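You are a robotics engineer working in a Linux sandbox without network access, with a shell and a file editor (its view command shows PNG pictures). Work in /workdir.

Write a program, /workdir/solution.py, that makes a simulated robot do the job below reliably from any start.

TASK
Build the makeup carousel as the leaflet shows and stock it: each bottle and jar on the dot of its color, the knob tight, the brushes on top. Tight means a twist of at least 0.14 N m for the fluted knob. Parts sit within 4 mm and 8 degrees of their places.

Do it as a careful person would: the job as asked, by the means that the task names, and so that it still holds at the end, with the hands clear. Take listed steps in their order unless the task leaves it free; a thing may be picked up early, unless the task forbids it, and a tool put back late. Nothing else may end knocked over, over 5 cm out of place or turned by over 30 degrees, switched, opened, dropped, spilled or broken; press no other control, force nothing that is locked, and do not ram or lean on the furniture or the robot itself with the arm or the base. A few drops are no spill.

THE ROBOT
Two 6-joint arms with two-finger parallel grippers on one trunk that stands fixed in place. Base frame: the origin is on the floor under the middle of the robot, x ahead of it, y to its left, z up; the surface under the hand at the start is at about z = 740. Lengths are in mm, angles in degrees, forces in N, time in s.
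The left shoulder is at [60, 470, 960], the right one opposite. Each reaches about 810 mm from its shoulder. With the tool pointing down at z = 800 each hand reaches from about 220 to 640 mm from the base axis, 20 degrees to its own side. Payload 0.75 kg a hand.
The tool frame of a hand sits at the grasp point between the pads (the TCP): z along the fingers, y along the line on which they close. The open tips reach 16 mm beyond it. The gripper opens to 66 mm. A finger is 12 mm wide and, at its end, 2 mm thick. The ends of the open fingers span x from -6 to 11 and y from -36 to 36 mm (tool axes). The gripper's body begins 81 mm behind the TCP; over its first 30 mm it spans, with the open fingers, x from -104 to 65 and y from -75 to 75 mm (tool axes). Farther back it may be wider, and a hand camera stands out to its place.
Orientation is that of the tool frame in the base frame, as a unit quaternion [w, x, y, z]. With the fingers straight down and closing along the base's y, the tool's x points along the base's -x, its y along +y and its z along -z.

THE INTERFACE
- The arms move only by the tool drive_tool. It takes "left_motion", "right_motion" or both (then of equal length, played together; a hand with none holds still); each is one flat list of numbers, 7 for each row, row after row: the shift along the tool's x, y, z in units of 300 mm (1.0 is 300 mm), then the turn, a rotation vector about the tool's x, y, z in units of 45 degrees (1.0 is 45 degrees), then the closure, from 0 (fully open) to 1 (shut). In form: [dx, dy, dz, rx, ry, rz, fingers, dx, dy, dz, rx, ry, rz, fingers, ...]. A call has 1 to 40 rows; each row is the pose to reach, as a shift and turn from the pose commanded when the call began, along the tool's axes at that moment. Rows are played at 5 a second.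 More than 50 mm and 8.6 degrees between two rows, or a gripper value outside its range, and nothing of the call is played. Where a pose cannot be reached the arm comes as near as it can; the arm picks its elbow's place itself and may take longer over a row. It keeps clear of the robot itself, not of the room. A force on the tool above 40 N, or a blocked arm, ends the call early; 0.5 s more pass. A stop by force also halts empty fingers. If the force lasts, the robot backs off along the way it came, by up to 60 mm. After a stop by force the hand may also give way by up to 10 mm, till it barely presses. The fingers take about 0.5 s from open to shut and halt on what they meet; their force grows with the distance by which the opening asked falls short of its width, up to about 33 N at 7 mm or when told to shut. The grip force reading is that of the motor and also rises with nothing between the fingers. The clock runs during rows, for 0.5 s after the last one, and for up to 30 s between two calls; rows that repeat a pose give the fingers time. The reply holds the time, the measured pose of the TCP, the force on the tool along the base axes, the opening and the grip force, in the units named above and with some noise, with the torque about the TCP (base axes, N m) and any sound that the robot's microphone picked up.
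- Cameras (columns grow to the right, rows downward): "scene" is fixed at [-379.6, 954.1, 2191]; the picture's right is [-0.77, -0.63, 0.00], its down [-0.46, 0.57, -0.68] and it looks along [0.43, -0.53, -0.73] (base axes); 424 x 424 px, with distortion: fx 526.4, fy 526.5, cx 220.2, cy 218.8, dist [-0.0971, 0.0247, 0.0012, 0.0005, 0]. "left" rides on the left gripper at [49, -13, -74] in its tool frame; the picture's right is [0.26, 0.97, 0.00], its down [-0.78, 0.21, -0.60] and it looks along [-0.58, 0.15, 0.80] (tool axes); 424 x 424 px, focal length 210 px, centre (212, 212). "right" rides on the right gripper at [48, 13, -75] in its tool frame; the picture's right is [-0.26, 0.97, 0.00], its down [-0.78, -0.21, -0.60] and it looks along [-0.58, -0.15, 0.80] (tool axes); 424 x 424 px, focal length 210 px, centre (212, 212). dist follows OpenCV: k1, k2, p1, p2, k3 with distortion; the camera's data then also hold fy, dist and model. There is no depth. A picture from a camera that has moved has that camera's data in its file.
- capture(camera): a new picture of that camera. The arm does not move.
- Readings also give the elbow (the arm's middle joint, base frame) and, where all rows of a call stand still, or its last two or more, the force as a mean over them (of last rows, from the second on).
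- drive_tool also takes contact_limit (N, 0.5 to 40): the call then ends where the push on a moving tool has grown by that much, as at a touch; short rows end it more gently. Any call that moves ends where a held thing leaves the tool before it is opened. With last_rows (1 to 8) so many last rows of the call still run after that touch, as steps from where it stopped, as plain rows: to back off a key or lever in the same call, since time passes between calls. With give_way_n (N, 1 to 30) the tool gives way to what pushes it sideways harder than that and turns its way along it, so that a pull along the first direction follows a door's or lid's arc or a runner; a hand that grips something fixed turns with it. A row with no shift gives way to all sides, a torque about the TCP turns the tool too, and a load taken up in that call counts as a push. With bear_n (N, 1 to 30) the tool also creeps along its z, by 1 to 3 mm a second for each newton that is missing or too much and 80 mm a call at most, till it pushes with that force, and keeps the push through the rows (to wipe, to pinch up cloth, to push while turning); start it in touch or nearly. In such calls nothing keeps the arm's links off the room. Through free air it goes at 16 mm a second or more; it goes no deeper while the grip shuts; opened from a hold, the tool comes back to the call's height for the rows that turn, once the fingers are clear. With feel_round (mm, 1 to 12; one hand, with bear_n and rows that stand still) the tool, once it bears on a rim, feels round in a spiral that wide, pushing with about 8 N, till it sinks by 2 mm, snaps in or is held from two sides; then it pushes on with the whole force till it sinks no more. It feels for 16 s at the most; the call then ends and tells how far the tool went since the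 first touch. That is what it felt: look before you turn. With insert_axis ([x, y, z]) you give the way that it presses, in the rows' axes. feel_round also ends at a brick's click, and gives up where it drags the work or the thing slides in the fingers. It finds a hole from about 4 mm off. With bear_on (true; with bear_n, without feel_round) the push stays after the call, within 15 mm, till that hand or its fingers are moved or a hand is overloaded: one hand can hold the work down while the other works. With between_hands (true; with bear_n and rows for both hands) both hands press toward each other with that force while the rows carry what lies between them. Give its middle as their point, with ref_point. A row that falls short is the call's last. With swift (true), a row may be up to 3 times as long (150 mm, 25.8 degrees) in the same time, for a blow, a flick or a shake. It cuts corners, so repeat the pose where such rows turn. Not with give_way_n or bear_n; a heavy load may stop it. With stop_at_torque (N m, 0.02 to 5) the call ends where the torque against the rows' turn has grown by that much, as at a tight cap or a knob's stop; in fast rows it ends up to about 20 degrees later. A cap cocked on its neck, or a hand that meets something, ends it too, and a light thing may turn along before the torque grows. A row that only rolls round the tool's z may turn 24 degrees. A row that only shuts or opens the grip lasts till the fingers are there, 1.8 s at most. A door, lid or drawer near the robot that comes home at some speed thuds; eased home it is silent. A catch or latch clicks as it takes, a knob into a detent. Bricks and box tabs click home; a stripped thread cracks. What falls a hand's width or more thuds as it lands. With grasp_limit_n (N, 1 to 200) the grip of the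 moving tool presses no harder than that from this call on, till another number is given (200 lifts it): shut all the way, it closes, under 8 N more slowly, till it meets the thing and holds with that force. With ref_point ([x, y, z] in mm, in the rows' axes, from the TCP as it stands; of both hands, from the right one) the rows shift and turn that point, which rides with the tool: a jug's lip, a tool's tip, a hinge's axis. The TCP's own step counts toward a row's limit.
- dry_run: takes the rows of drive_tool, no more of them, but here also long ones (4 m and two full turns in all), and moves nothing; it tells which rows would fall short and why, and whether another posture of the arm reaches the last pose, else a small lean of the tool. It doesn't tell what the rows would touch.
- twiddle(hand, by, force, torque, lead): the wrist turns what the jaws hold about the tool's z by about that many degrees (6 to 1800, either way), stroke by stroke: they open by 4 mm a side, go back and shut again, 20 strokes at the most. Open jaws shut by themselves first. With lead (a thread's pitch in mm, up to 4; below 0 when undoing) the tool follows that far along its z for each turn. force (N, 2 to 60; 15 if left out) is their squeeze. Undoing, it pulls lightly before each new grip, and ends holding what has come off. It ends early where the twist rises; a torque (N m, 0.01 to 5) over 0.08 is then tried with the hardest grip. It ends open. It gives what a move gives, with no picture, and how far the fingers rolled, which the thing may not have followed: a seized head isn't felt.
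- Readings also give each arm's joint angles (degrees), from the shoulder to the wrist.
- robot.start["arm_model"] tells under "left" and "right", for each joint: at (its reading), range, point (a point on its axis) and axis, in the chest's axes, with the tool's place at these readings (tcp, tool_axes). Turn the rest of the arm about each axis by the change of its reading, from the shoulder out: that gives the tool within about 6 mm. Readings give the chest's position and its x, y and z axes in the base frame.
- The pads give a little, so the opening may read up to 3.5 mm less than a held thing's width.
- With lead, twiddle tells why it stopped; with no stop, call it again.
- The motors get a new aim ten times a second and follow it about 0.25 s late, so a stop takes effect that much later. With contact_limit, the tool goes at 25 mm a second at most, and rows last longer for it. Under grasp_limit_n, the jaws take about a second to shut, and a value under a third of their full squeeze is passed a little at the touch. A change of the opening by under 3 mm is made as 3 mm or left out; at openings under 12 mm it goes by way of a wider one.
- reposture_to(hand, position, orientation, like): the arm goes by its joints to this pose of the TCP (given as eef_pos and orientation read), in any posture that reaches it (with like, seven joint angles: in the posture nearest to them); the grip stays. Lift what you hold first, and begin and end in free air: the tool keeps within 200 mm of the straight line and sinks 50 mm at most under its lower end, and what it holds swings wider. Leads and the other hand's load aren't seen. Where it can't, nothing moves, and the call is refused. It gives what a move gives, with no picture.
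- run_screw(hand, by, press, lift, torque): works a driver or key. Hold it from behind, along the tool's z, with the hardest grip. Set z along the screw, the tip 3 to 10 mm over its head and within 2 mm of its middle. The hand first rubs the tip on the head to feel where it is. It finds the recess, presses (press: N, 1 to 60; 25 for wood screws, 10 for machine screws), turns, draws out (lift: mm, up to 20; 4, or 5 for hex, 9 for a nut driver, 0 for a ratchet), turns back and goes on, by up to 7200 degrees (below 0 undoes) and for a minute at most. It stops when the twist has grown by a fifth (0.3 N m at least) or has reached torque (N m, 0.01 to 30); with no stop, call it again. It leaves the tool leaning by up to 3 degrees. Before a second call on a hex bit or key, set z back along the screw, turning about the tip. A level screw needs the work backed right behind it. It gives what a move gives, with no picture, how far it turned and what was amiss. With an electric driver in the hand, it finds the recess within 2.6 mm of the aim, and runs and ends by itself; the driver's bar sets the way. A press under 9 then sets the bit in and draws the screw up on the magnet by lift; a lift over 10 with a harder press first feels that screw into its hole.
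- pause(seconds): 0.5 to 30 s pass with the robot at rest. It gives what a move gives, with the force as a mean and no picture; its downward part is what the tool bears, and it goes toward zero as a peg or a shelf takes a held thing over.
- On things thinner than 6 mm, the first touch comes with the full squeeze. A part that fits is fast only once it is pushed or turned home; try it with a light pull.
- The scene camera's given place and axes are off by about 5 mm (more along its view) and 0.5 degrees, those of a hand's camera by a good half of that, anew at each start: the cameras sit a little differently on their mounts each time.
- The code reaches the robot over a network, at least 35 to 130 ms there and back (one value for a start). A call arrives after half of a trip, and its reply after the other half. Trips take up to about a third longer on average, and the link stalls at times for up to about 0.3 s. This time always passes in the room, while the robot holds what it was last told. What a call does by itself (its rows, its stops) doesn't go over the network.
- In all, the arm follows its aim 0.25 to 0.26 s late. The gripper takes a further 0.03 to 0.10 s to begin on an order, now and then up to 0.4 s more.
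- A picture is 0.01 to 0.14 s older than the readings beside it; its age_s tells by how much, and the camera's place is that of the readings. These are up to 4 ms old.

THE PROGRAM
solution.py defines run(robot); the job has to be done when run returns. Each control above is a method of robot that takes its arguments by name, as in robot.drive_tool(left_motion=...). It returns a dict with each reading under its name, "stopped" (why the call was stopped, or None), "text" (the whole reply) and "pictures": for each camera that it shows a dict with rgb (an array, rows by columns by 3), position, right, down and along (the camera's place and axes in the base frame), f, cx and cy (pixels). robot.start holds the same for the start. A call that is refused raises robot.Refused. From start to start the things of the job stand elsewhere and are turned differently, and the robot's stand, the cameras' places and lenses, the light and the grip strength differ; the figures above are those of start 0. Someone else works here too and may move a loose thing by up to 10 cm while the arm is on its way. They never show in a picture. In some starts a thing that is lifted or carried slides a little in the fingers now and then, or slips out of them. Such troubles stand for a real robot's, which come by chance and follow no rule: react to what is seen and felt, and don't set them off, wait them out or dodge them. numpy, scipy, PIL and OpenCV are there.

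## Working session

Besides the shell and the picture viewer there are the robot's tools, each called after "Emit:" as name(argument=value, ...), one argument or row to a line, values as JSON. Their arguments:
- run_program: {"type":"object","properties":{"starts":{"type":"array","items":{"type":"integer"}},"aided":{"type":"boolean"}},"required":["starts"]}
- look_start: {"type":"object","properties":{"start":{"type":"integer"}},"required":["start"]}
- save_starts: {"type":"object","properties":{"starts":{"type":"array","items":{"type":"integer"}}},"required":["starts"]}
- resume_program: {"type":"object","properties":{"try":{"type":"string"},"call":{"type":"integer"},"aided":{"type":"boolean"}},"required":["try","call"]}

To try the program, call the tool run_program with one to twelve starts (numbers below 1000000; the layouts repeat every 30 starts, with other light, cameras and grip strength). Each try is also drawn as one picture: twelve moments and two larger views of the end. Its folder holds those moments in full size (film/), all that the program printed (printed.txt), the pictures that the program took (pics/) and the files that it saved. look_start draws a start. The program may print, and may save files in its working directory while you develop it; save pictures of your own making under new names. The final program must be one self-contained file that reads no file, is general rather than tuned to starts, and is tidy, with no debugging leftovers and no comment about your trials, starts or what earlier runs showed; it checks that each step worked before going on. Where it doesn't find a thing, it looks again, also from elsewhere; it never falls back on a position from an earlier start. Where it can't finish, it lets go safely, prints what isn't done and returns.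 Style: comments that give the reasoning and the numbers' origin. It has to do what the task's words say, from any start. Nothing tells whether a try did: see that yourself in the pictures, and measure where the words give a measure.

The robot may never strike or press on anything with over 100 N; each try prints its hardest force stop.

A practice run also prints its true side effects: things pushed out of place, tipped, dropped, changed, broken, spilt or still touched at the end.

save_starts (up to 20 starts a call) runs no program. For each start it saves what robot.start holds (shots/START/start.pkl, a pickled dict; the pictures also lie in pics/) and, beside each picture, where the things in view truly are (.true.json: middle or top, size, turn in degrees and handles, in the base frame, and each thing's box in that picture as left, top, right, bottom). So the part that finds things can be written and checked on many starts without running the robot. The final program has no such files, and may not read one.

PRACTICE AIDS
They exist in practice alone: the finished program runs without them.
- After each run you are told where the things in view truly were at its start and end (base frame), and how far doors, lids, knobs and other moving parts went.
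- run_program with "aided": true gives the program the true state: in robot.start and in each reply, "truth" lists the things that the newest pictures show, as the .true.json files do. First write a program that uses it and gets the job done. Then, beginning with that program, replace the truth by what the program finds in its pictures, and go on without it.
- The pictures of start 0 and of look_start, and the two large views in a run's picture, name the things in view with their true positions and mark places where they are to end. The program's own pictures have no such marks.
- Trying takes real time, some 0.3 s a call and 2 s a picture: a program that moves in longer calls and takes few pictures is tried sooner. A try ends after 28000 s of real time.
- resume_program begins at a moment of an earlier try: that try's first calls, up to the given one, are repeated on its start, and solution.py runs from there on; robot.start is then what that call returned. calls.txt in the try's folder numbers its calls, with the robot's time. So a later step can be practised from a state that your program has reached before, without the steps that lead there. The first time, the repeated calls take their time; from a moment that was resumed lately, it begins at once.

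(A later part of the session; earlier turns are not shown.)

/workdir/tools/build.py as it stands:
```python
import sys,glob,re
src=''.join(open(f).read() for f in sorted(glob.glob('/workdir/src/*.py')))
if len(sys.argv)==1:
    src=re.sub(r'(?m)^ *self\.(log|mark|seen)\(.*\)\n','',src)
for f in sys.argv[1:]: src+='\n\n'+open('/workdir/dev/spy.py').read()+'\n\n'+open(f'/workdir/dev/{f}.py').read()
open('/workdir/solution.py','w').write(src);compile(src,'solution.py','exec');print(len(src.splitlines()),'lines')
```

```bash
cd /workdir && python3 tools/build.py && sed -n 1,480p solution.py
```

```text
2620 lines
"""Builds and stocks the makeup carousel.

Units are mm, degrees and N. Poses are 4x4 matrices in the base frame unless a name says
otherwise; a part's own frame has its origin in the middle of its underside, z up.
"""
import collections
import contextlib
import copy
import functools
import itertools

import cv2
import numpy as np
from scipy.optimize import linear_sum_assignment
from scipy.spatial.transform import Rotation

TABLE_Z = 740.0
UP = np.array([0.0, 0.0, 1.0])


# ------------------------------------------------------------------------------ geometry

def turn(axis, degrees):
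    """Rotation matrix about axis 0, 1 or 2."""
    c, s = np.cos(np.radians(degrees)), np.sin(np.radians(degrees))
    i, j = (axis + 1) % 3, (axis + 2) % 3
    R = np.eye(3)
    R[i, i], R[i, j], R[j, i], R[j, j] = c, -s, s, c
    return R


def pose(position=(0, 0, 0), R=None):
    T = np.eye(4)
    T[:3, 3] = position
    if R is not None:
        T[:3, :3] = R
    return T


def upright(x, y, z, yaw=0.0):
    return pose((x, y, z), turn(2, yaw))


def inverse(T):
    return pose(-T[:3, :3].T @ T[:3, 3], T[:3, :3].T)


def carry(T, points):
    return np.asarray(points, float) @ T[:3, :3].T + T[:3, 3]


def nudge(d):
    """The pose for a shift d[:3] and a rotation vector d[3:] in degrees."""
    return pose(d[:3], cv2.Rodrigues(np.radians(np.asarray(d[3:], float)))[0])


def offset(A, B):
    """The d for which A @ nudge(d) is B."""
    D = inverse(A) @ B
    return np.r_[D[:3, 3], Rotation.from_matrix(D[:3, :3]).as_rotvec(degrees=True)]


def transfer(T):
    """The matrix that turns a nudge of the frame T into the same nudge of the frame T is given in."""
    R, (x, y, z) = T[:3, :3], np.radians(T[:3, 3])
    return np.block([[R, np.array([[0, -z, y], [z, 0, -x], [-y, x, 0]]) @ R], [np.zeros((3, 3)), R]])


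def firmness(spreads, about=np.eye(4)):
    """Inverse covariance of a part's pose, from six spreads that hold in the frame `about` of it."""
    A = transfer(inverse(about)) / np.array(spreads, float)[:, None]
    return A.T @ A


def shifted(T, by):
    return pose(by) @ T


def raised(T, by):
    return shifted(T, UP * by)


def spun(T, degrees, pivot=None):
    """The pose T, turned about the vertical through a point (its own origin, if none is given)."""
    pivot = T[:3, 3] if pivot is None else np.asarray(pivot, float)
    return upright(*pivot, degrees) @ shifted(T, -pivot)


def unturned(T):
    """The frame at the origin of T that has the base's axes, given in the frame T."""
    return pose(R=T[:3, :3].T)


def yaw_of(T):
    return np.degrees(np.arctan2(T[1, 0], T[0, 0]))


def lean_of(T):
    return np.degrees(np.arccos(np.clip(T[2, 2], -1, 1)))


def wrap(angle, period=360.0):
    return (angle + period / 2) % period - period / 2


def heading(v):
    return np.degrees(np.arctan2(v[1], v[0]))


def norm(v):
    return float(np.linalg.norm(v))


def unit(v):
    v = np.asarray(v, float)
    return v / np.maximum(np.linalg.norm(v, axis=-1, keepdims=True), 1e-9)


# -------------------------------------------------------------------------------- shapes

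# What is known of the colour on the inner side of an edge, as a direction in RGB.
CUES = collections.defaultdict(lambda: (0, 0, 0), white=(1, 1, 1), black=(-1, -1, -1), red=(1, -1, 0),
                               pink=(1, -1, 0), teal=(-1, 1, 0), blue=(-1, 0, 1), purple=(0, -1, 1),
                               bristle=(1, -0.5, -1), **dict.fromkeys(("gold", "yellow", "tan", "brown"), (1, 0, -1)))


class Shape:
    """A part as the camera sees it: points on its edges, and painted solids that can hide them."""

    def __init__(self, spacing=1.93):
        self.spacing = spacing
        self.marks = np.zeros((0, 9))   # point, tangent (the inner side on its left), cue
        self.flanks = []
        self.ridges = np.zeros((0, 15))   # marks, and the normals of the two faces that meet there
        self.solids = []

    def _mark(self, points, tangents, paint):
        columns = np.broadcast_arrays(points, tangents, np.array(CUES[paint], float))
        self.marks = np.vstack([self.marks, np.hstack(columns)])

    def line(self, a, b, paint=None):
        a, b = np.array(a, float), np.array(b, float)
        n = max(1, round(norm(b - a) / self.spacing))
        self._mark(a + np.outer((np.arange(n) + 0.5) / n, b - a), unit(b - a), paint)

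    def loop(self, corners, z, paint=None, hole=False):
        corners = list(corners[::-1] if hole else corners)
        for a, b in zip(corners, corners[1:] + corners[:1]):
            self.line((*a, z), (*b, z), paint)

    def circle(self, r, z, paint=None, at=(0, 0), hole=False):
        n = max(10, round(2 * np.pi * r / self.spacing))
        a = np.arange(n) * 2 * np.pi / n
        ring = np.c_[np.cos(a), np.sin(a), 0 * a]
        self._mark(ring * r + (*at, z), np.cross(UP, ring) * (-1 if hole else 1), paint)

    def flank(self, r0, z0, r1, z1, paint=None, at=(0, 0)):
        """The outline of a cone's or cylinder's side, which moves with the viewpoint."""
        self.flanks.append((r0, z0, r1, z1, CUES[paint], np.array([*at, 0.0])))

    def plate(self, paint, corners, half, T):
        """A thin plate in the x-z plane of T. Its edges lie too close together to be told apart, so
        only those count that make its outline."""
        for a, b in zip(corners, np.roll(corners, -1, 0)):
            for y in (-half, half):
                edge = Shape(self.spacing)
                edge.line(*carry(T, np.insert([a, b] if y < 0 else [b, a], 1, y, axis=1)), paint)
                normals = np.ravel(np.array([(0, y, 0), (b[1] - a[1], 0, a[0] - b[0])]) @ T[:3, :3].T)
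                self.ridges = np.vstack([self.ridges, np.c_[edge.marks, np.tile(normals, (len(edge.marks), 1))]])
        faces = prism(corners, -half, half, T[:3, :3] @ turn(0, 90))
        faces[:, 3] += faces[:, :3] @ T[:3, 3]
        self.solid(paint, faces)

    def solid(self, paint, outer, bore=None):
        self.solids.append((paint, outer, bore))

    def barrel(self, paint, r, z0, z1, at=(0, 0), bore=None):
        self.flank(r, z0, r, z1, paint, at)
        self.solid(paint, prism(polygon(r, at), z0, z1), bore and prism(polygon(bore * 1.01, at), z0 - 1, z1 + 1))

    def block(self, paint, corners, z0, z1):
        self.loop(corners, z1)
        for c in corners:
            self.line((*c, z0), (*c, z1))
        self.solid(paint, prism(corners, z0, z1))

    def joined(self, other, height):
        """This shape with the edges of another one that stands on its axis."""
        both = copy.copy(self)
        both.marks = np.vstack([self.marks, other.marks + np.r_[UP * height, np.zeros(6)]])
        both.flanks = self.flanks + [(r0, z0 + height, r1, z1 + height, *rest)
                                     for r0, z0, r1, z1, *rest in other.flanks]
        return both

    def edges(self, eye):
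        """All edge points for a viewpoint in the part's frame, hidden ones included."""
        facing = np.einsum("nfk,nk->fn", self.ridges[:, 9:].reshape(-1, 2, 3), eye - self.ridges[:, :3]) > 0
        ridges = self.ridges[:, :9].copy()
        ridges[:, 3:6] *= np.subtract(*facing, dtype=int)[:, None]
        marks, below = [self.marks.copy(), ridges], None
        # Seen from below, a level edge has its inner side on the other hand.
        marks[0][(self.marks[:, 2] > eye[2]) & (self.marks[:, 5] == 0), 3:6] *= -1
        for r0, z0, r1, z1, cue, at in self.flanks:
            e = eye - at
            slope = (r1 - r0) / (z1 - z0)
            spread = np.arccos(np.clip((r0 + slope * (e[2] - z0)) / max(norm(e[:2]), 1e-6), -1, 1))
            n = max(1, round((z1 - z0) / self.spacing))
            t = (np.arange(n)[:, None] + 0.5) / n
            for way in (1, -1):
                angle = np.arctan2(e[1], e[0]) + way * spread
                out = np.array([np.cos(angle), np.sin(angle), 0])
                a, b = at + out * r0 + UP * z0, at + out * r1 + UP * z1
                # Seen from inside the cone's shadow, the side has no outline.
                tangent = unit(b - a) * way * (0.15 < spread < np.pi - 0.15)
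                marks.append(np.hstack(np.broadcast_arrays(a + t * (b - a), tangent, np.array(cue, float))))
                if below and below[:2] == (r0, z0):   # between two sides, it runs along their ridge
                    angles = np.arctan2(e[1], e[0]) + way * np.arange(below[2], spread, self.spacing / r0)
                    ring = np.c_[np.cos(angles), np.sin(angles), 0 * angles]
                    marks.append(np.c_[at + ring * r0 + UP * z0, np.cross(UP, ring), np.tile(cue, (len(ring), 1))])
            below = (r1, z1, spread)
        return np.vstack(marks)

    def cast(self, points, eye, margin=0.0):
        """For each point, the solid that the eye sees on the way to it (-1 for none) and how far
        that is along the way from the point (0) to the eye (1)."""
        which, where = np.full(len(points), -1), np.zeros(len(points))
        for k, (_, outer, bore) in enumerate(self.solids):
            near, far = crossing(outer, points, eye, -margin)
            i = np.flatnonzero(far > near)
            if bore is not None and len(i):
                enter, leave = crossing(bore, points[i], eye, margin)
                far[i] = np.where(leave < far[i], far[i], np.minimum(enter, far[i]))
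            seen = far > np.maximum(near, where)
            which[seen], where[seen] = k, far[seen]
        return which, where

    def hides(self, points, eye):
        return self.cast(points, eye, 0.2)[0] >= 0

    def distance(self, points):
        """How far each point lies outside the part, at the least."""
        return np.min([outside(outer, points) if bore is None else
                       np.maximum(outside(outer, points), -outside(bore, points))
                       for _, outer, bore in self.solids], 0)


def polygon(r, at=(0, 0)):
    n = 24 if r < 40 else 48
    a = np.arange(n) * 2 * np.pi / n
    return np.c_[np.cos(a), np.sin(a)] * r + at


def rectangle(length, width, at=(0, 0), yaw=0):
    corners = np.array([(-1, -1), (1, -1), (1, 1), (-1, 1)]) * (length / 2, width / 2) + at
    return corners @ turn(2, yaw)[:2, :2].T


def prism(corners, z0, z1, R=np.eye(3)):
    """A convex prism as rows (normal, distance) of its faces; corners run anticlockwise."""
    corners = np.asarray(corners, float)
    sides = unit(np.roll(corners, -1, 0) - corners)
    normals = np.c_[sides[:, 1], -sides[:, 0], 0 * sides[:, 0]]
    distances = np.r_[(normals[:, :2] * corners).sum(1), z1, -z0]
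    return np.c_[np.vstack([normals, UP, -UP]) @ R.T, distances]


def outside(faces, points):
    return (points @ faces[:, :3].T - faces[:, 3]).max(1)


def crossing(faces, points, eye, margin):
    """From where to where (0 to 1) the way from each point to the eye is inside a convex solid."""
    start = points @ faces[:, :3].T - faces[:, 3] - margin
    fall = start - (faces[:, :3] @ eye - faces[:, 3] - margin)
    t = start / np.where(np.abs(fall) < 1e-9, 1e-9, fall)
    entering = fall > -1e-9
    return np.where(entering, t, 0).max(1).clip(0), np.where(entering, 1, t).min(1).clip(None, 1)


# --------------------------------------------------------------------------------- parts
# All sizes were measured in close-up pictures of the hand cameras.

def foot_shape():
    s = Shape(2.93)
    s.circle(72.5, 14)
    s.solid("gold", prism(polygon(72.5), 0, 14))
    s.barrel("steel", 8, 14, 49)
    s.circle(5.4, 52)
    return s


def ring_shape():
    s = Shape()
    s.barrel("steel", 28, 1, 12, bore=8.55)
    s.circle(28, 1)
    s.circle(28, 12)
    s.circle(8.55, 12, hole=True)
    return s


# The turntable's pockets: the middle, the kind of thing that fits, and the pocket's turn.
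POCKETS = [((36.55, 72.6), "jar"), ((72.6, 36.55), "jar"), ((72.6, -36.55), "lacquer"), ((36.55, -72.6), "lacquer"),
           ((-54.1, -56.0), "perfume"), ((-36.55, 72.6), "foundation"), ((-72.6, 36.55), "foundation")]
FLOOR, POCKET_TOP = 5.0, 19.0   # heights on the turntable


def turntable_shape():
    s = Shape(2.93)
    s.circle(113, 20.2, "white")
    s.circle(109.25, 20.2, "white", hole=True)
    s.solid("white", prism(polygon(113), 0, 20.2), prism(polygon(109.9), FLOOR - 0.5, 99))
    for at, kind in POCKETS:
        if kind in ("jar", "lacquer"):
            inner, outer = (20.65, 23.75) if kind == "jar" else (15.5, 18.65)
            s.circle(outer, POCKET_TOP, "white", at)
            s.circle(inner, POCKET_TOP - 1, "white", at, hole=True)
            outer, inner = polygon(outer, at), polygon(inner * 1.01, at)
        else:
            sizes = ((48.0, 25.3), (55.0, 32.8)) if kind == "perfume" else ((29.3, 29.3), (36.9, 36.9))
            inner, outer = (rectangle(*size, at) for size in sizes)
            s.loop(outer, POCKET_TOP, "white")
            s.loop(inner, POCKET_TOP - 1, "white", hole=True)
        s.solid("white", prism(outer, FLOOR, POCKET_TOP), prism(inner, 0, 99))
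        s.circle(10.8, FLOOR + 0.3, "black", at)
    for yaw, y in itertools.product(range(0, 360, 90), (4.8, -4.8)):
        wall = rectangle(24.5, 1.85, (97.2, y), yaw)
        s.loop(wall, 20.3, "white")
        s.solid("white", prism(wall, FLOOR, 20.3))
    s.loop(rectangle(24, 24), 36.2)
    s.solid("white", prism(rectangle(24, 24), FLOOR, 36.2))
    return s


def jar_shape(paint):
    s = Shape()
    s.barrel(paint, 19.9, 3, 29)
    s.circle(19.9, 3, paint)
    s.circle(20.5, 29)
    s.barrel(None, 20.5, 29, 39.5)   # the lid's side mirrors whatever is near
    s.flank(20.5, 39.5, 19.5, 40.7)
    s.solid("steel", prism(polygon(19.5), 39.5, 40.7))
    s.circle(19.5, 40.7)
    return s


def lacquer_shape(paint):
    s = Shape()
    s.barrel(paint, 15, 1, 37)
    s.circle(15, 1, paint)
    s.circle(15, 37)
    s.solid(paint, prism(polygon(11), 37, 40))
    s.barrel("black", 8.08, 41.7, 74)
    s.circle(8.08, 41.7, "black")
    s.circle(8.08, 74)
    return s


def bottle_shape(paint, length, width, shoulder, cap, top):
    s = Shape()
    s.block(paint, rectangle(length, width), 1, shoulder)
    s.loop(rectangle(length, width), 1, paint)
    s.barrel(cap, 9.2, shoulder, top)
    s.circle(9.2, top)
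    return s


def column_shape():
    s = Shape()
    s.block("white", rectangle(32, 32), 0, 102.3)
    s.loop(rectangle(32, 32), 0)
    s.block("white", rectangle(16, 16), 102.3, 106.3)
    s.barrel("steel", 4, 106.3, 122)
    s.circle(4, 122)
    for yaw, y in itertools.product(range(0, 360, 90), (3.9, -3.9)):
        s.block("white", rectangle(7, 3.2, (19.5, y), yaw), 0, 98)
    return s


PLATE = np.array([(-44, 0), (44, 0), (44, 50), (7.9, 100), (-44, 100)], float)   # x and z; tall side at -x


def divider_shape():
    s = Shape()
    s.plate("pink", PLATE, 2, np.eye(4))
    return s


RACK_SLOTS = [upright(0, 42 - 28 * i, 4, 180 * i) for i in range(4)]


def rack_shape(dividers=()):
    s = Shape(2.93)
    s.block("rack", rectangle(104.3, 116.4), 0, 19.75)
    s.loop(rectangle(104.3, 116.4), 0)
    for slot in RACK_SLOTS:
        s.loop(rectangle(90, 5.5, slot[:2, 3]), 19.75, hole=True)
    for T in dividers:
        s.plate("pink", PLATE, 2, T)
    return s


CUPS = [48.3 * turn(2, 45 + 90 * i)[:2, 0] for i in range(4)]
DECK_FLOOR = 6.9


def deck_shape():
    s = Shape(2.93)
    s.circle(69.2, 0.8, "pink")
    s.circle(69.5, DECK_FLOOR)
    s.loop(rectangle(16.8, 16.8), DECK_FLOOR, hole=True)
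    s.solid("pink", prism(polygon(69.2), 0, DECK_FLOOR), prism(rectangle(16.8, 16.8), -1, 9))
    for at in CUPS:
        s.barrel("pink", 15.7, DECK_FLOOR, 19.2, at, bore=12.4)
        s.circle(15.4, 20.7, at=at)
        s.circle(12.4, 19.9, at=at, hole=True)
    return s


def knob_shape():
    s = Shape(1.47)
    s.barrel(None, 8.7, 0, 20)   # the hub and the flutes mirror whatever is near
    s.circle(8.7, 0)
    s.barrel(None, 14.7, 20, 34)
    s.circle(14.4, 20)
    s.solid("gold", prism(polygon(11.9), 34, 37))
    s.circle(11.9, 37)
    return s


def brush_shape():
    s = Shape()
    s.barrel("black", 11.5, 1.2, 30.7)
    s.circle(11.5, 1.2, "black")
    s.barrel(None, 11.8, 30.7, 41.3)   # the ferrule mirrors whatever is near
    s.circle(11.8, 30.7)
    s.circle(11.9, 41.3)
    head = ((11.5, 41.3), (15.7, 56), (17.1, 61.5), (14.7, 68.2))
    for low, high in zip(head, head[1:]):
        s.flank(*low, *high, "bristle")
    s.circle(*head[-1])
    for r, z0, z1 in ((11.5, 41.3, 48), (13.5, 48, 56), (15.7, 56, 65), (14.7, 65, 68.2)):
        s.solid("bristle", prism(polygon(r), z0, z1))
    return s


# A finger's corners in the tool's frame, y counted from half the gap: the four of its tip,
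# then the same four at its root (near the camera or far, inner or outer).
FINGER = np.array([(7.1, 0.6, 17.1), (-2.8, 0.6, 17.1), (7.1, 3.6, 17.1), (-2.8, 3.6, 17.1),
                   (23, 7.9, -54), (-29, 7.9, -54), (20.6, 36.7, -54), (-29, 30, -54)])


def fingers(gap):
    return [(FINGER + (0, gap / 2, 0)) * (1, way, 1) for way in (1, -1)]


def fingers_shape(gap):
    """The edges with which the open fingers stand out against the room."""
    s = Shape(1.47)
    for way, c in zip((1, -1), fingers(gap)):
        run = [c[2] + 0.38 * (c[6] - c[2]), c[2], c[0], c[1], c[1] + 0.8 * (c[5] - c[1])][::way]
        for a, b in zip(run, run[1:]):
            if norm(a - b) > 5:   # in the tool's frame, the camera sees the level tip from below
                s.line(*((b, a) if a[2] == b[2] else (a, b)), "black")
    return s


@functools.cache
def hand_balls(side, gap):
    """Balls (middle and radius, in the tool's frame) that fill a hand, up to its wrist."""
    share = np.linspace(0, 1, 12)[:, None, None] ** 1.5
    edges = np.vstack([(c[:4] + share * (c[4:] - c[:4])).reshape(-1, 3) for c in fingers(gap)])
    body = ([(0, y, -83, 23) for y in np.linspace(-56, 56, 7)]   # the rail
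            + [(x, way * (gap / 2 + 20), -54, 17) for x in (-12, 8) for way in (1, -1)]   # the fingers' roots
            + [(54, 13 * MIRROR[side], -80, 16), (-80, -8, -120, 28), (-80, 8, -120, 28)]   # cameras
            + [(0, 0, z, 38) for z in (-125, -160, -200)])
    return np.vstack([np.c_[edges, np.zeros(len(edges))], body])


# ------------------------------------------------------------------------------ pictures
```

```bash
cd /workdir && grep -nE "truth|open\(|pickle|\.save|imwrite|self\.(log|mark|seen)\b|trial|\brun [0-9]|start [0-9]|earlier|TODO|debug" solution.py; python3 -m pyflakes solution.py 2>&1 | head
```

```text
1520:        earlier, self.things, missing = {t.kind: t.T for t in self.things}, [], []
1522:            thing = Thing(kind, earlier.get(kind, np.eye(4)))
2588:        for brush in every(BRUSH):   # a hand may have brushed against one of the earlier ones
python3.13: No module named pyflakes
```

```bash
cd /workdir && cp solution.py v/final_045.py
```

```text
(no output)
```

Emit:
run_program(
  starts=[120,121,122,123,124,125,126,127,128,129],
  aided=false,
)

```text
start 120: the program ran to its end; ended at 1637 s after 994 calls; force stops 0; side effects: none; picture: runs/045_start120/film.png
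truly, at the start (base frame, mm): carousel foot middle [556.0, -73.0, 766.0], turned -91.0 degrees; glide ring middle [406.0, -239.0, 746.0], turned -111.0 degrees; big turntable middle [445.0, 191.0, 759.0], turned -89.0 degrees; nail lacquer middle [319.0, -371.0, 777.0], turned -127.0 degrees; nail lacquer middle [334.0, -449.0, 777.0], turned 37.0 degrees; balm jar middle [421.0, -139.0, 760.0], turned 176.0 degrees; balm jar middle [526.0, -587.0, 760.0], turned 145.0 degrees; foundation bottle middle [298.0, -202.0, 781.0], turned 89.0 degrees; foundation bottle middle [244.0, -381.0, 781.0], turned -79.0 degrees; perfume bottle middle [356.0, -519.0, 779.0], turned -39.0 degrees; grooved column middle [286.0, -44.0, 801.0], turned -9.0 degrees; divider middle [491.0, -403.0, 794.0], turned 0.0 degrees; divider middle [491.0, -431.0, 794.0], turned 180.0 degrees; divider middle [491.0, -459.0, 794.0], turned 0.0 degrees; divider middle [491.0, -487.0, 794.0], turned 180.0 degrees; top deck middle [555.0, -294.0, 750.0], turned 174.0 degrees
truly, at the end (base frame, mm): big turntable middle [376.0, -59.0, 785.0], turned -19.0 degrees; nail lacquer middle [387.0, -140.0, 808.0], turned -148.0 degrees; balm jar middle [457.0, -48.0, 791.0], turned 21.0 degrees; balm jar middle [434.0, -2.0, 791.0], turned -171.0 degrees; foundation bottle middle [365.0, 21.0, 812.0], turned 163.0 degrees; foundation bottle middle [319.0, -1.0, 812.0], turned 72.0 degrees; perfume bottle middle [307.0, -94.0, 810.0], turned -19.0 degrees; divider middle [396.0, -2.0, 821.0], turned 72.0 degrees; divider middle [318.0, -39.0, 821.0], turned 162.0 degrees; top deck middle [376.0, -59.0, 883.0], turned -110.0 degrees; kabuki brush middle [420.0, -38.0, 914.0], turned 141.0 degrees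; kabuki brush middle [332.0, -79.0, 914.0], turned -37.0 degrees; kabuki brush middle [397.0, -103.0, 914.0], turned 56.0 degrees; kabuki brush middle [355.0, -15.0, 914.0], turned -129.0 degrees; fluted knob middle [376.0, -59.0, 897.0], turned 30.0 degrees; divider holder middle [491.0, -445.0, 750.0], turned 0.0 degrees
Try 1 with the knob: the knob is not where it was.
The carousel is built and stocked.

start 121: the program ran to its end; ended at 1786 s after 1035 calls; force stops 0; side effects: none; picture: runs/045_start121/film.png
truly, at the start (base frame, mm): carousel foot middle [383.0, 127.0, 766.0], turned -95.0 degrees; glide ring middle [528.0, 137.0, 746.0], turned 106.0 degrees; big turntable middle [410.0, 494.0, 759.0], turned 88.0 degrees; nail lacquer middle [311.0, -6.0, 777.0], turned 97.0 degrees; nail lacquer middle [276.0, -254.0, 777.0], turned -105.0 degrees; balm jar middle [237.0, 240.0, 760.0], turned -63.0 degrees; foundation bottle middle [212.0, -78.0, 781.0], turned 70.0 degrees; foundation bottle middle [205.0, -319.0, 781.0], turned -30.0 degrees; perfume bottle middle [325.0, -192.0, 779.0], turned 133.0 degrees; grooved column middle [509.0, 251.0, 801.0], turned 171.0 degrees; divider middle [460.0, -234.0, 794.0], turned -25.0 degrees; divider middle [449.0, -259.0, 794.0], turned 155.0 degrees; divider middle [437.0, -285.0, 794.0], turned -25.0 degrees; divider middle [425.0, -310.0, 794.0], turned 155.0 degrees; top deck middle [563.0, -79.0, 750.0], turned 139.0 degrees; kabuki brush middle [277.0, 336.0, 775.0], turned -52.0 degrees
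truly, at the end (base frame, mm): big turntable middle [360.0, -22.0, 785.0], turned 164.0 degrees; nail lacquer middle [345.0, 58.0, 808.0], turned -120.0 degrees; nail lacquer middle [301.0, 33.0, 808.0], turned -160.0 degrees; balm jar middle [281.0, -37.0, 791.0], turned 8.0 degrees; balm jar middle [305.0, -81.0, 791.0], turned -180.0 degrees; perfume bottle middle [427.0, 17.0, 810.0], turned 164.0 degrees; grooved column middle [360.0, -22.0, 832.0], turned 73.0 degrees; divider middle [419.0, -40.0, 821.0], turned -16.0 degrees; divider middle [301.0, -5.0, 821.0], turned 164.0 degrees; divider middle [377.0, 37.0, 821.0], turned 74.0 degrees; top deck middle [360.0, -22.0, 883.0], turned 75.0 degrees; kabuki brush middle [317.0, -47.0, 914.0], turned 162.0 degrees; kabuki brush middle [384.0, -65.0, 914.0], turned 115.0 degrees; kabuki brush middle [401.0, 2.0, 914.0], turned -122.0 degrees; kabuki brush middle [335.0, 20.0, 914.0], turned 70.0 degrees; fluted knob middle [360.0, -22.0, 897.0], turned -86.0 degrees
Try 1 with the glide ring: the foot is not where it was.
Try 1 with the red lacquer: the red lacquer slipped out of the fingers.
The carousel is built and stocked.

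start 122: the program ran to its end; ended at 1722 s after 978 calls; force stops 0; side effects: none; picture: runs/045_start122/film.png
truly, at the start (base frame, mm): carousel foot middle [576.0, 60.0, 766.0], turned -15.0 degrees; glide ring middle [323.0, 60.0, 746.0], turned 86.0 degrees; big turntable middle [503.0, 411.0, 759.0], turned 79.0 degrees; nail lacquer middle [408.0, -98.0, 777.0], turned 52.0 degrees; nail lacquer middle [393.0, -407.0, 777.0], turned -7.0 degrees; balm jar middle [512.0, -84.0, 760.0], turned -22.0 degrees; balm jar middle [451.0, -457.0, 760.0], turned 14.0 degrees; foundation bottle middle [370.0, -326.0, 781.0], turned 89.0 degrees; foundation bottle middle [292.0, -42.0, 781.0], turned 4.0 degrees; perfume bottle middle [645.0, -383.0, 779.0], turned 54.0 degrees; grooved column middle [394.0, 132.0, 801.0], turned -90.0 degrees; divider middle [541.0, -303.0, 794.0], turned 0.0 degrees; divider middle [541.0, -331.0, 794.0], turned 180.0 degrees; divider middle [541.0, -359.0, 794.0], turned 0.0 degrees; divider middle [541.0, -387.0, 794.0], turned 180.0 degrees; top deck middle [674.0, -161.0, 750.0], turned 72.0 degrees
truly, at the end (base frame, mm): big turntable middle [344.0, -28.0, 785.0], turned -20.0 degrees; nail lacquer middle [354.0, -109.0, 808.0], turned 46.0 degrees; nail lacquer middle [400.0, -87.0, 808.0], turned -12.0 degrees; foundation bottle middle [333.0, 52.0, 812.0], turned 71.0 degrees; foundation bottle middle [288.0, 30.0, 812.0], turned -17.0 degrees; perfume bottle middle [274.0, -63.0, 810.0], turned 160.0 degrees; grooved column middle [344.0, -28.0, 832.0], turned -21.0 degrees; divider middle [402.0, -49.0, 821.0], turned -19.0 degrees; divider middle [323.0, -86.0, 821.0], turned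 -110.0 degrees; divider middle [365.0, 30.0, 821.0], turned 71.0 degrees; divider middle [286.0, -8.0, 821.0], turned 161.0 degrees; top deck middle [344.0, -28.0, 883.0], turned 70.0 degrees; kabuki brush middle [364.0, -72.0, 914.0], turned -82.0 degrees; kabuki brush middle [299.0, -48.0, 914.0], turned 65.0 degrees; kabuki brush middle [388.0, -8.0, 914.0], turned 172.0 degrees; kabuki brush middle [324.0, 16.0, 914.0], turned -147.0 degrees
The carousel is built and stocked.

start 123: the program ran to its end; ended at 1717 s after 1001 calls; force stops 0; side effects: none; picture: runs/045_start123/film.png
truly, at the start (base frame, mm): carousel foot middle [396.0, 32.0, 766.0], turned -87.0 degrees; glide ring middle [212.0, -146.0, 746.0], turned -68.0 degrees; big turntable middle [439.0, 253.0, 759.0], turned -1.0 degrees; nail lacquer middle [422.0, -485.0, 777.0], turned 162.0 degrees; nail lacquer middle [385.0, -288.0, 777.0], turned -174.0 degrees; balm jar middle [352.0, -118.0, 760.0], turned 166.0 degrees; balm jar middle [247.0, -40.0, 760.0], turned 152.0 degrees; foundation bottle middle [428.0, -92.0, 781.0], turned 103.0 degrees; foundation bottle middle [388.0, -198.0, 781.0], turned -57.0 degrees; perfume bottle middle [515.0, -491.0, 779.0], turned 14.0 degrees; grooved column middle [209.0, 247.0, 801.0], turned -108.0 degrees; divider middle [581.0, -317.0, 794.0], turned -32.0 degrees; divider middle [567.0, -341.0, 794.0], turned 148.0 degrees; divider middle [552.0, -364.0, 794.0], turned -32.0 degrees; divider middle [537.0, -388.0, 794.0], turned 148.0 degrees; top deck middle [565.0, -159.0, 750.0], turned 67.0 degrees
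truly, at the end (base frame, mm): big turntable middle [351.0, -35.0, 785.0], turned -108.0 degrees; nail lacquer middle [271.0, -47.0, 808.0], turned 108.0 degrees; nail lacquer middle [295.0, -93.0, 808.0], turned 101.0 degrees; balm jar middle [364.0, -115.0, 791.0], turned 5.0 degrees; foundation bottle middle [409.0, 23.0, 812.0], turned -108.0 degrees; perfume bottle middle [315.0, 33.0, 810.0], turned 72.0 degrees; divider middle [332.0, -94.0, 821.0], turned -108.0 degrees; divider middle [294.0, -16.0, 821.0], turned 163.0 degrees; divider middle [370.0, 23.0, 821.0], turned 72.0 degrees; top deck middle [351.0, -36.0, 883.0], turned 160.0 degrees; kabuki brush middle [308.0, -56.0, 914.0], turned 134.0 degrees; kabuki brush middle [330.0, 9.0, 914.0], turned 48.0 degrees; kabuki brush middle [395.0, -15.0, 914.0], turned -131.0 degrees; kabuki brush middle [373.0, -79.0, 914.0], turned 64.0 degrees; fluted knob middle [351.0, -35.0, 897.0], turned -13.0 degrees; divider holder middle [559.0, -352.0, 750.0], turned -32.0 degrees
Try 1 with the column: the column is not where it was.
The carousel is built and stocked.

start 124: the program ran to its end; ended at 938 s after 510 calls; force stops 0; side effects: none; picture: runs/045_start124/film.png
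truly, at the start (base frame, mm): carousel foot middle [497.0, -5.0, 766.0], turned -97.0 degrees; glide ring middle [313.0, -165.0, 746.0], turned 72.0 degrees; big turntable middle [513.0, 223.0, 759.0], turned 96.0 degrees; nail lacquer middle [420.0, -165.0, 777.0], turned -10.0 degrees; nail lacquer middle [413.0, -414.0, 777.0], turned -49.0 degrees; balm jar middle [323.0, 79.0, 760.0], turned 25.0 degrees; balm jar middle [310.0, -345.0, 760.0], turned -120.0 degrees; foundation bottle middle [289.0, -481.0, 781.0], turned -112.0 degrees; foundation bottle middle [533.0, -133.0, 781.0], turned -96.0 degrees; perfume bottle middle [444.0, -296.0, 779.0], turned -148.0 degrees; grooved column middle [322.0, 181.0, 801.0], turned -135.0 degrees; divider middle [628.0, -381.0, 794.0], turned 16.0 degrees; divider middle [635.0, -408.0, 794.0], turned -164.0 degrees; divider middle [643.0, -435.0, 794.0], turned 16.0 degrees; divider middle [650.0, -462.0, 794.0], turned -164.0 degrees; top deck middle [659.0, -221.0, 750.0], turned -66.0 degrees
truly, at the end (base frame, mm): big turntable middle [346.0, -29.0, 785.0], turned 157.0 degrees; nail lacquer middle [341.0, 52.0, 808.0], turned -54.0 degrees; nail lacquer middle [294.0, 34.0, 808.0], turned -98.0 degrees; balm jar middle [265.0, -34.0, 791.0], turned 177.0 degrees; balm jar middle [283.0, -81.0, 791.0], turned -132.0 degrees; foundation bottle middle [351.0, -111.0, 812.0], turned -24.0 degrees; foundation bottle middle [399.0, -91.0, 812.0], turned -115.0 degrees; perfume bottle middle [419.0, 1.0, 810.0], turned 157.0 degrees; grooved column middle [346.0, -29.0, 832.0], turned 157.0 degrees; divider middle [628.0, -381.0, 794.0], turned 16.0 degrees; divider middle [645.0, -399.0, 803.0], turned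 -163.0 degrees; divider middle [643.0, -435.0, 794.0], turned 16.0 degrees; divider middle [291.0, -5.0, 821.0], turned 157.0 degrees; top deck middle [659.0, -221.0, 750.0], turned -66.0 degrees; kabuki brush middle [437.0, 391.0, 775.0], turned 69.0 degrees; kabuki brush middle [320.0, 258.0, 775.0], turned 71.0 degrees
Try 1 with the turntable: the turntable slipped out of the fingers.
Try 1 with the divider: the divider slipped out of the fingers.
Try 2 with the divider: neither arm can bring the divider to its place.
Try 3 with the divider: neither arm can bring the divider to its place.
Try 4 with the divider: neither arm can bring the divider to its place.
Try 5 with the divider: neither arm can bring the divider to its place.
Try 6 with the divider: neither arm can bring the divider to its place.
Try 7 with the divider: neither arm can bring the divider to its place.
Giving up: the divider would not go into its place.
Not done: the deck is not in its place; the brush is not in its place; the brush is not in its place; the brush is not in its place; the brush is not in its place; the knob is not in its place; the divider is not in its place; the divider is not in its place; the divider is not in its place; the knob is not tight.

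start 125: the program ran to its end; ended at 1788 s after 1030 calls; force stops 0; side effects: none; picture: runs/045_start125/film.png
truly, at the start (base frame, mm): carousel foot middle [512.0, 113.0, 766.0], turned -6.0 degrees; glide ring middle [359.0, 166.0, 746.0], turned 2.0 degrees; big turntable middle [466.0, 490.0, 759.0], turned 177.0 degrees; nail lacquer middle [252.0, -96.0, 777.0], turned -23.0 degrees; nail lacquer middle [316.0, -9.0, 777.0], turned 41.0 degrees; balm jar middle [387.0, -28.0, 760.0], turned 115.0 degrees; balm jar middle [258.0, 67.0, 760.0], turned -102.0 degrees; foundation bottle middle [376.0, -289.0, 781.0], turned -30.0 degrees; foundation bottle middle [305.0, -282.0, 781.0], turned -62.0 degrees; perfume bottle middle [313.0, -187.0, 779.0], turned -27.0 degrees; grooved column middle [499.0, 284.0, 801.0], turned -108.0 degrees; divider middle [504.0, -212.0, 794.0], turned -28.0 degrees; divider middle [491.0, -237.0, 794.0], turned 152.0 degrees; divider middle [478.0, -262.0, 794.0], turned -28.0 degrees; divider middle [464.0, -286.0, 794.0], turned 152.0 degrees; top deck middle [590.0, -75.0, 750.0], turned 177.0 degrees
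truly, at the end (base frame, mm): big turntable middle [396.0, -23.0, 785.0], turned -106.0 degrees; nail lacquer middle [316.0, -37.0, 808.0], turned -134.0 degrees; nail lacquer middle [341.0, -83.0, 808.0], turned -65.0 degrees; balm jar middle [411.0, -102.0, 791.0], turned -135.0 degrees; balm jar middle [455.0, -77.0, 791.0], turned 117.0 degrees; foundation bottle middle [476.0, -8.0, 812.0], turned 75.0 degrees; foundation bottle middle [452.0, 37.0, 812.0], turned -107.0 degrees; perfume bottle middle [357.0, 45.0, 810.0], turned -106.0 degrees; divider middle [378.0, -81.0, 821.0], turned -106.0 degrees; divider middle [413.0, 37.0, 821.0], turned 74.0 degrees; divider middle [338.0, -6.0, 821.0], turned 164.0 degrees; top deck middle [396.0, -22.0, 883.0], turned 163.0 degrees; kabuki brush middle [419.0, -66.0, 914.0], turned -49.0 degrees; kabuki brush middle [439.0, 1.0, 914.0], turned -5.0 degrees; kabuki brush middle [353.0, -45.0, 914.0], turned -7.0 degrees; kabuki brush middle [373.0, 22.0, 914.0], turned 178.0 degrees
Try 1 with the foot: the foot is not where it was.
The carousel is built and stocked.

start 126: the program ran to its end; ended at 1727 s after 992 calls; force stops 0; side effects: none; picture: runs/045_start126/film.png
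truly, at the start (base frame, mm): carousel foot middle [423.0, 30.0, 766.0], turned -89.0 degrees; glide ring middle [266.0, -159.0, 746.0], turned 179.0 degrees; big turntable middle [443.0, 306.0, 759.0], turned -11.0 degrees; nail lacquer middle [306.0, -89.0, 777.0], turned 42.0 degrees; nail lacquer middle [250.0, -335.0, 777.0], turned -92.0 degrees; balm jar middle [387.0, -95.0, 760.0], turned 121.0 degrees; balm jar middle [273.0, -235.0, 760.0], turned -82.0 degrees; foundation bottle middle [631.0, -398.0, 781.0], turned -142.0 degrees; foundation bottle middle [355.0, -163.0, 781.0], turned 117.0 degrees; perfume bottle middle [426.0, -272.0, 779.0], turned -102.0 degrees; grooved column middle [238.0, 76.0, 801.0], turned -88.0 degrees; divider middle [523.0, -309.0, 794.0], turned 7.0 degrees; divider middle [526.0, -337.0, 794.0], turned -173.0 degrees; divider middle [530.0, -364.0, 794.0], turned 7.0 degrees; divider middle [534.0, -392.0, 794.0], turned -173.0 degrees; top deck middle [549.0, -161.0, 750.0], turned 160.0 degrees
truly, at the end (base frame, mm): big turntable middle [346.0, -38.0, 785.0], turned -113.0 degrees; nail lacquer middle [266.0, -44.0, 808.0], turned -30.0 degrees; nail lacquer middle [285.0, -90.0, 808.0], turned 161.0 degrees; balm jar middle [352.0, -119.0, 791.0], turned -9.0 degrees; balm jar middle [399.0, -100.0, 791.0], turned -20.0 degrees; foundation bottle middle [427.0, -32.0, 812.0], turned -113.0 degrees; foundation bottle middle [409.0, 14.0, 812.0], turned 67.0 degrees; perfume bottle middle [316.0, 33.0, 810.0], turned 68.0 degrees; divider middle [370.0, 18.0, 821.0], turned 68.0 degrees; divider middle [291.0, -15.0, 821.0], turned 158.0 degrees; divider middle [404.0, -62.0, 821.0], turned -22.0 degrees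; divider middle [323.0, -94.0, 821.0], turned -113.0 degrees; top deck middle [347.0, -38.0, 883.0], turned -113.0 degrees; kabuki brush middle [365.0, -83.0, 914.0], turned -90.0 degrees; kabuki brush middle [329.0, 7.0, 914.0], turned -76.0 degrees; kabuki brush middle [392.0, -20.0, 914.0], turned 45.0 degrees
Try 1 with the teal jar: the teal jar is not where it was.
The carousel is built and stocked.

start 127: the program ran to its end; ended at 1744 s after 1007 calls; force stops 0; side effects: none; picture: runs/045_start127/film.png
truly, at the start (base frame, mm): carousel foot middle [425.0, 47.0, 766.0], turned -71.0 degrees; glide ring middle [399.0, -121.0, 746.0], turned -58.0 degrees; big turntable middle [465.0, 392.0, 759.0], turned -164.0 degrees; nail lacquer middle [244.0, -393.0, 777.0], turned 179.0 degrees; nail lacquer middle [373.0, -419.0, 777.0], turned 89.0 degrees; balm jar middle [278.0, -216.0, 760.0], turned -48.0 degrees; balm jar middle [277.0, -53.0, 760.0], turned -126.0 degrees; foundation bottle middle [467.0, -453.0, 781.0], turned -69.0 degrees; foundation bottle middle [572.0, 151.0, 781.0], turned -144.0 degrees; perfume bottle middle [398.0, -243.0, 779.0], turned 176.0 degrees; grooved column middle [254.0, 163.0, 801.0], turned 26.0 degrees; divider middle [468.0, -303.0, 794.0], turned -3.0 degrees; divider middle [467.0, -331.0, 794.0], turned 177.0 degrees; divider middle [465.0, -359.0, 794.0], turned -3.0 degrees; divider middle [464.0, -387.0, 794.0], turned 177.0 degrees; top deck middle [569.0, -159.0, 750.0], turned -7.0 degrees
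truly, at the end (base frame, mm): big turntable middle [336.0, -23.0, 785.0], turned 65.0 degrees; balm jar middle [333.0, 59.0, 791.0], turned -143.0 degrees; balm jar middle [285.0, 41.0, 791.0], turned 23.0 degrees; foundation bottle middle [255.0, -26.0, 812.0], turned -24.0 degrees; foundation bottle middle [273.0, -74.0, 812.0], turned 154.0 degrees; perfume bottle middle [364.0, -95.0, 810.0], turned 66.0 degrees; divider middle [361.0, 33.0, 821.0], turned 66.0 degrees; divider middle [310.0, -78.0, 821.0], turned -114.0 degrees; divider middle [280.0, 3.0, 821.0], turned 156.0 degrees; top deck middle [337.0, -22.0, 883.0], turned -25.0 degrees; kabuki brush middle [382.0, -6.0, 914.0], turned 48.0 degrees; kabuki brush middle [353.0, -68.0, 914.0], turned -163.0 degrees; kabuki brush middle [320.0, 24.0, 914.0], turned -112.0 degrees; kabuki brush middle [291.0, -39.0, 914.0], turned 54.0 degrees; fluted knob middle [336.0, -23.0, 897.0], turned -171.0 degrees; divider holder middle [466.0, -345.0, 750.0], turned -3.0 degrees
Try 1 with the yellow jar: the yellow jar is not where it was.
Try 1 with the red lacquer: the red lacquer slipped out of the fingers.
Try 1 with the deck: the deck slipped out of the fingers.
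The carousel is built and stocked.

start 128: the program ran to its end; ended at 2026 s after 1170 calls; force stops 0; side effects: none; picture: runs/045_start128/film.png
truly, at the start (base frame, mm): carousel foot middle [607.0, 108.0, 766.0], turned 81.0 degrees; glide ring middle [368.0, -98.0, 746.0], turned 149.0 degrees; big turntable middle [581.0, 392.0, 759.0], turned -97.0 degrees; nail lacquer middle [448.0, 5.0, 777.0], turned -80.0 degrees; nail lacquer middle [550.0, -39.0, 777.0], turned -48.0 degrees; balm jar middle [494.0, -407.0, 760.0], turned 72.0 degrees; balm jar middle [344.0, -257.0, 760.0], turned -110.0 degrees; foundation bottle middle [481.0, -174.0, 781.0], turned -111.0 degrees; foundation bottle middle [474.0, -272.0, 781.0], turned -130.0 degrees; perfume bottle middle [401.0, -187.0, 779.0], turned -10.0 degrees; grooved column middle [376.0, 153.0, 801.0], turned 164.0 degrees; divider middle [636.0, -326.0, 794.0], turned 4.0 degrees; divider middle [638.0, -354.0, 794.0], turned -176.0 degrees; divider middle [640.0, -382.0, 794.0], turned 4.0 degrees; divider middle [642.0, -410.0, 794.0], turned -176.0 degrees; top deck middle [670.0, -194.0, 750.0], turned -103.0 degrees
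truly, at the end (base frame, mm): big turntable middle [366.0, -42.0, 785.0], turned -15.0 degrees; balm jar middle [446.0, -25.0, 791.0], turned 99.0 degrees; balm jar middle [420.0, 19.0, 791.0], turned -174.0 degrees; foundation bottle middle [349.0, 38.0, 812.0], turned -104.0 degrees; foundation bottle middle [306.0, 12.0, 812.0], turned -104.0 degrees; perfume bottle middle [299.0, -82.0, 810.0], turned -14.0 degrees; divider middle [386.0, 15.0, 821.0], turned 69.0 degrees; divider middle [350.0, -101.0, 821.0], turned -104.0 degrees; divider middle [425.0, -58.0, 821.0], turned -14.0 degrees; divider middle [307.0, -26.0, 821.0], turned 165.0 degrees; top deck middle [366.0, -41.0, 883.0], turned -16.0 degrees; kabuki brush middle [324.0, -64.0, 914.0], turned 65.0 degrees; kabuki brush middle [342.0, 2.0, 914.0], turned -146.0 degrees; kabuki brush middle [408.0, -18.0, 914.0], turned -82.0 degrees; kabuki brush middle [389.0, -84.0, 914.0], turned -106.0 degrees; fluted knob middle [366.0, -42.0, 897.0], turned -112.0 degrees
Try 1 with the perfume: the perfume slipped out of the fingers.
Try 1 with the glide ring: the glide ring slipped out of the fingers.
Try 1 with the glide ring: the right arm cannot reach there.
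The carousel is built and stocked.

start 129: the program ran to its end; ended at 1621 s after 957 calls; force stops 0; side effects: none; picture: runs/045_start129/film.png
truly, at the start (base frame, mm): carousel foot middle [425.0, 112.0, 766.0], turned -109.0 degrees; glide ring middle [313.0, -64.0, 746.0], turned 25.0 degrees; big turntable middle [473.0, 438.0, 759.0], turned 86.0 degrees; nail lacquer middle [370.0, -200.0, 777.0], turned 45.0 degrees; nail lacquer middle [266.0, -310.0, 777.0], turned 173.0 degrees; balm jar middle [425.0, -51.0, 760.0], turned -34.0 degrees; balm jar middle [514.0, -346.0, 760.0], turned 147.0 degrees; foundation bottle middle [398.0, -416.0, 781.0], turned -126.0 degrees; foundation bottle middle [575.0, 185.0, 781.0], turned -2.0 degrees; perfume bottle middle [253.0, -222.0, 779.0], turned 151.0 degrees; grooved column middle [304.0, 268.0, 801.0], turned -59.0 degrees; divider middle [491.0, -203.0, 794.0], turned 0.0 degrees; divider middle [491.0, -231.0, 794.0], turned 180.0 degrees; divider middle [491.0, -259.0, 794.0], turned 0.0 degrees; divider middle [491.0, -287.0, 794.0], turned 180.0 degrees; top deck middle [636.0, -35.0, 750.0], turned -4.0 degrees
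truly, at the end (base frame, mm): big turntable middle [341.0, -34.0, 785.0], turned -21.0 degrees; nail lacquer middle [350.0, -115.0, 808.0], turned 14.0 degrees; balm jar middle [402.0, 21.0, 791.0], turned 128.0 degrees; foundation bottle middle [334.0, 47.0, 812.0], turned -21.0 degrees; foundation bottle middle [287.0, 27.0, 812.0], turned -112.0 degrees; perfume bottle middle [270.0, -66.0, 810.0], turned 159.0 degrees; divider middle [319.0, -92.0, 821.0], turned -111.0 degrees; divider middle [364.0, 23.0, 821.0], turned 69.0 degrees; divider middle [284.0, -11.0, 821.0], turned 159.0 degrees; top deck middle [341.0, -34.0, 883.0], turned 67.0 degrees; kabuki brush middle [360.0, -78.0, 914.0], turned 14.0 degrees; kabuki brush middle [295.0, -52.0, 914.0], turned 33.0 degrees; kabuki brush middle [322.0, 12.0, 914.0], turned 29.0 degrees; kabuki brush middle [386.0, -15.0, 914.0], turned -81.0 degrees; fluted knob middle [341.0, -34.0, 897.0], turned -41.0 degrees; divider holder middle [491.0, -245.0, 750.0], turned 0.0 degrees
The carousel is built and stocked.
```

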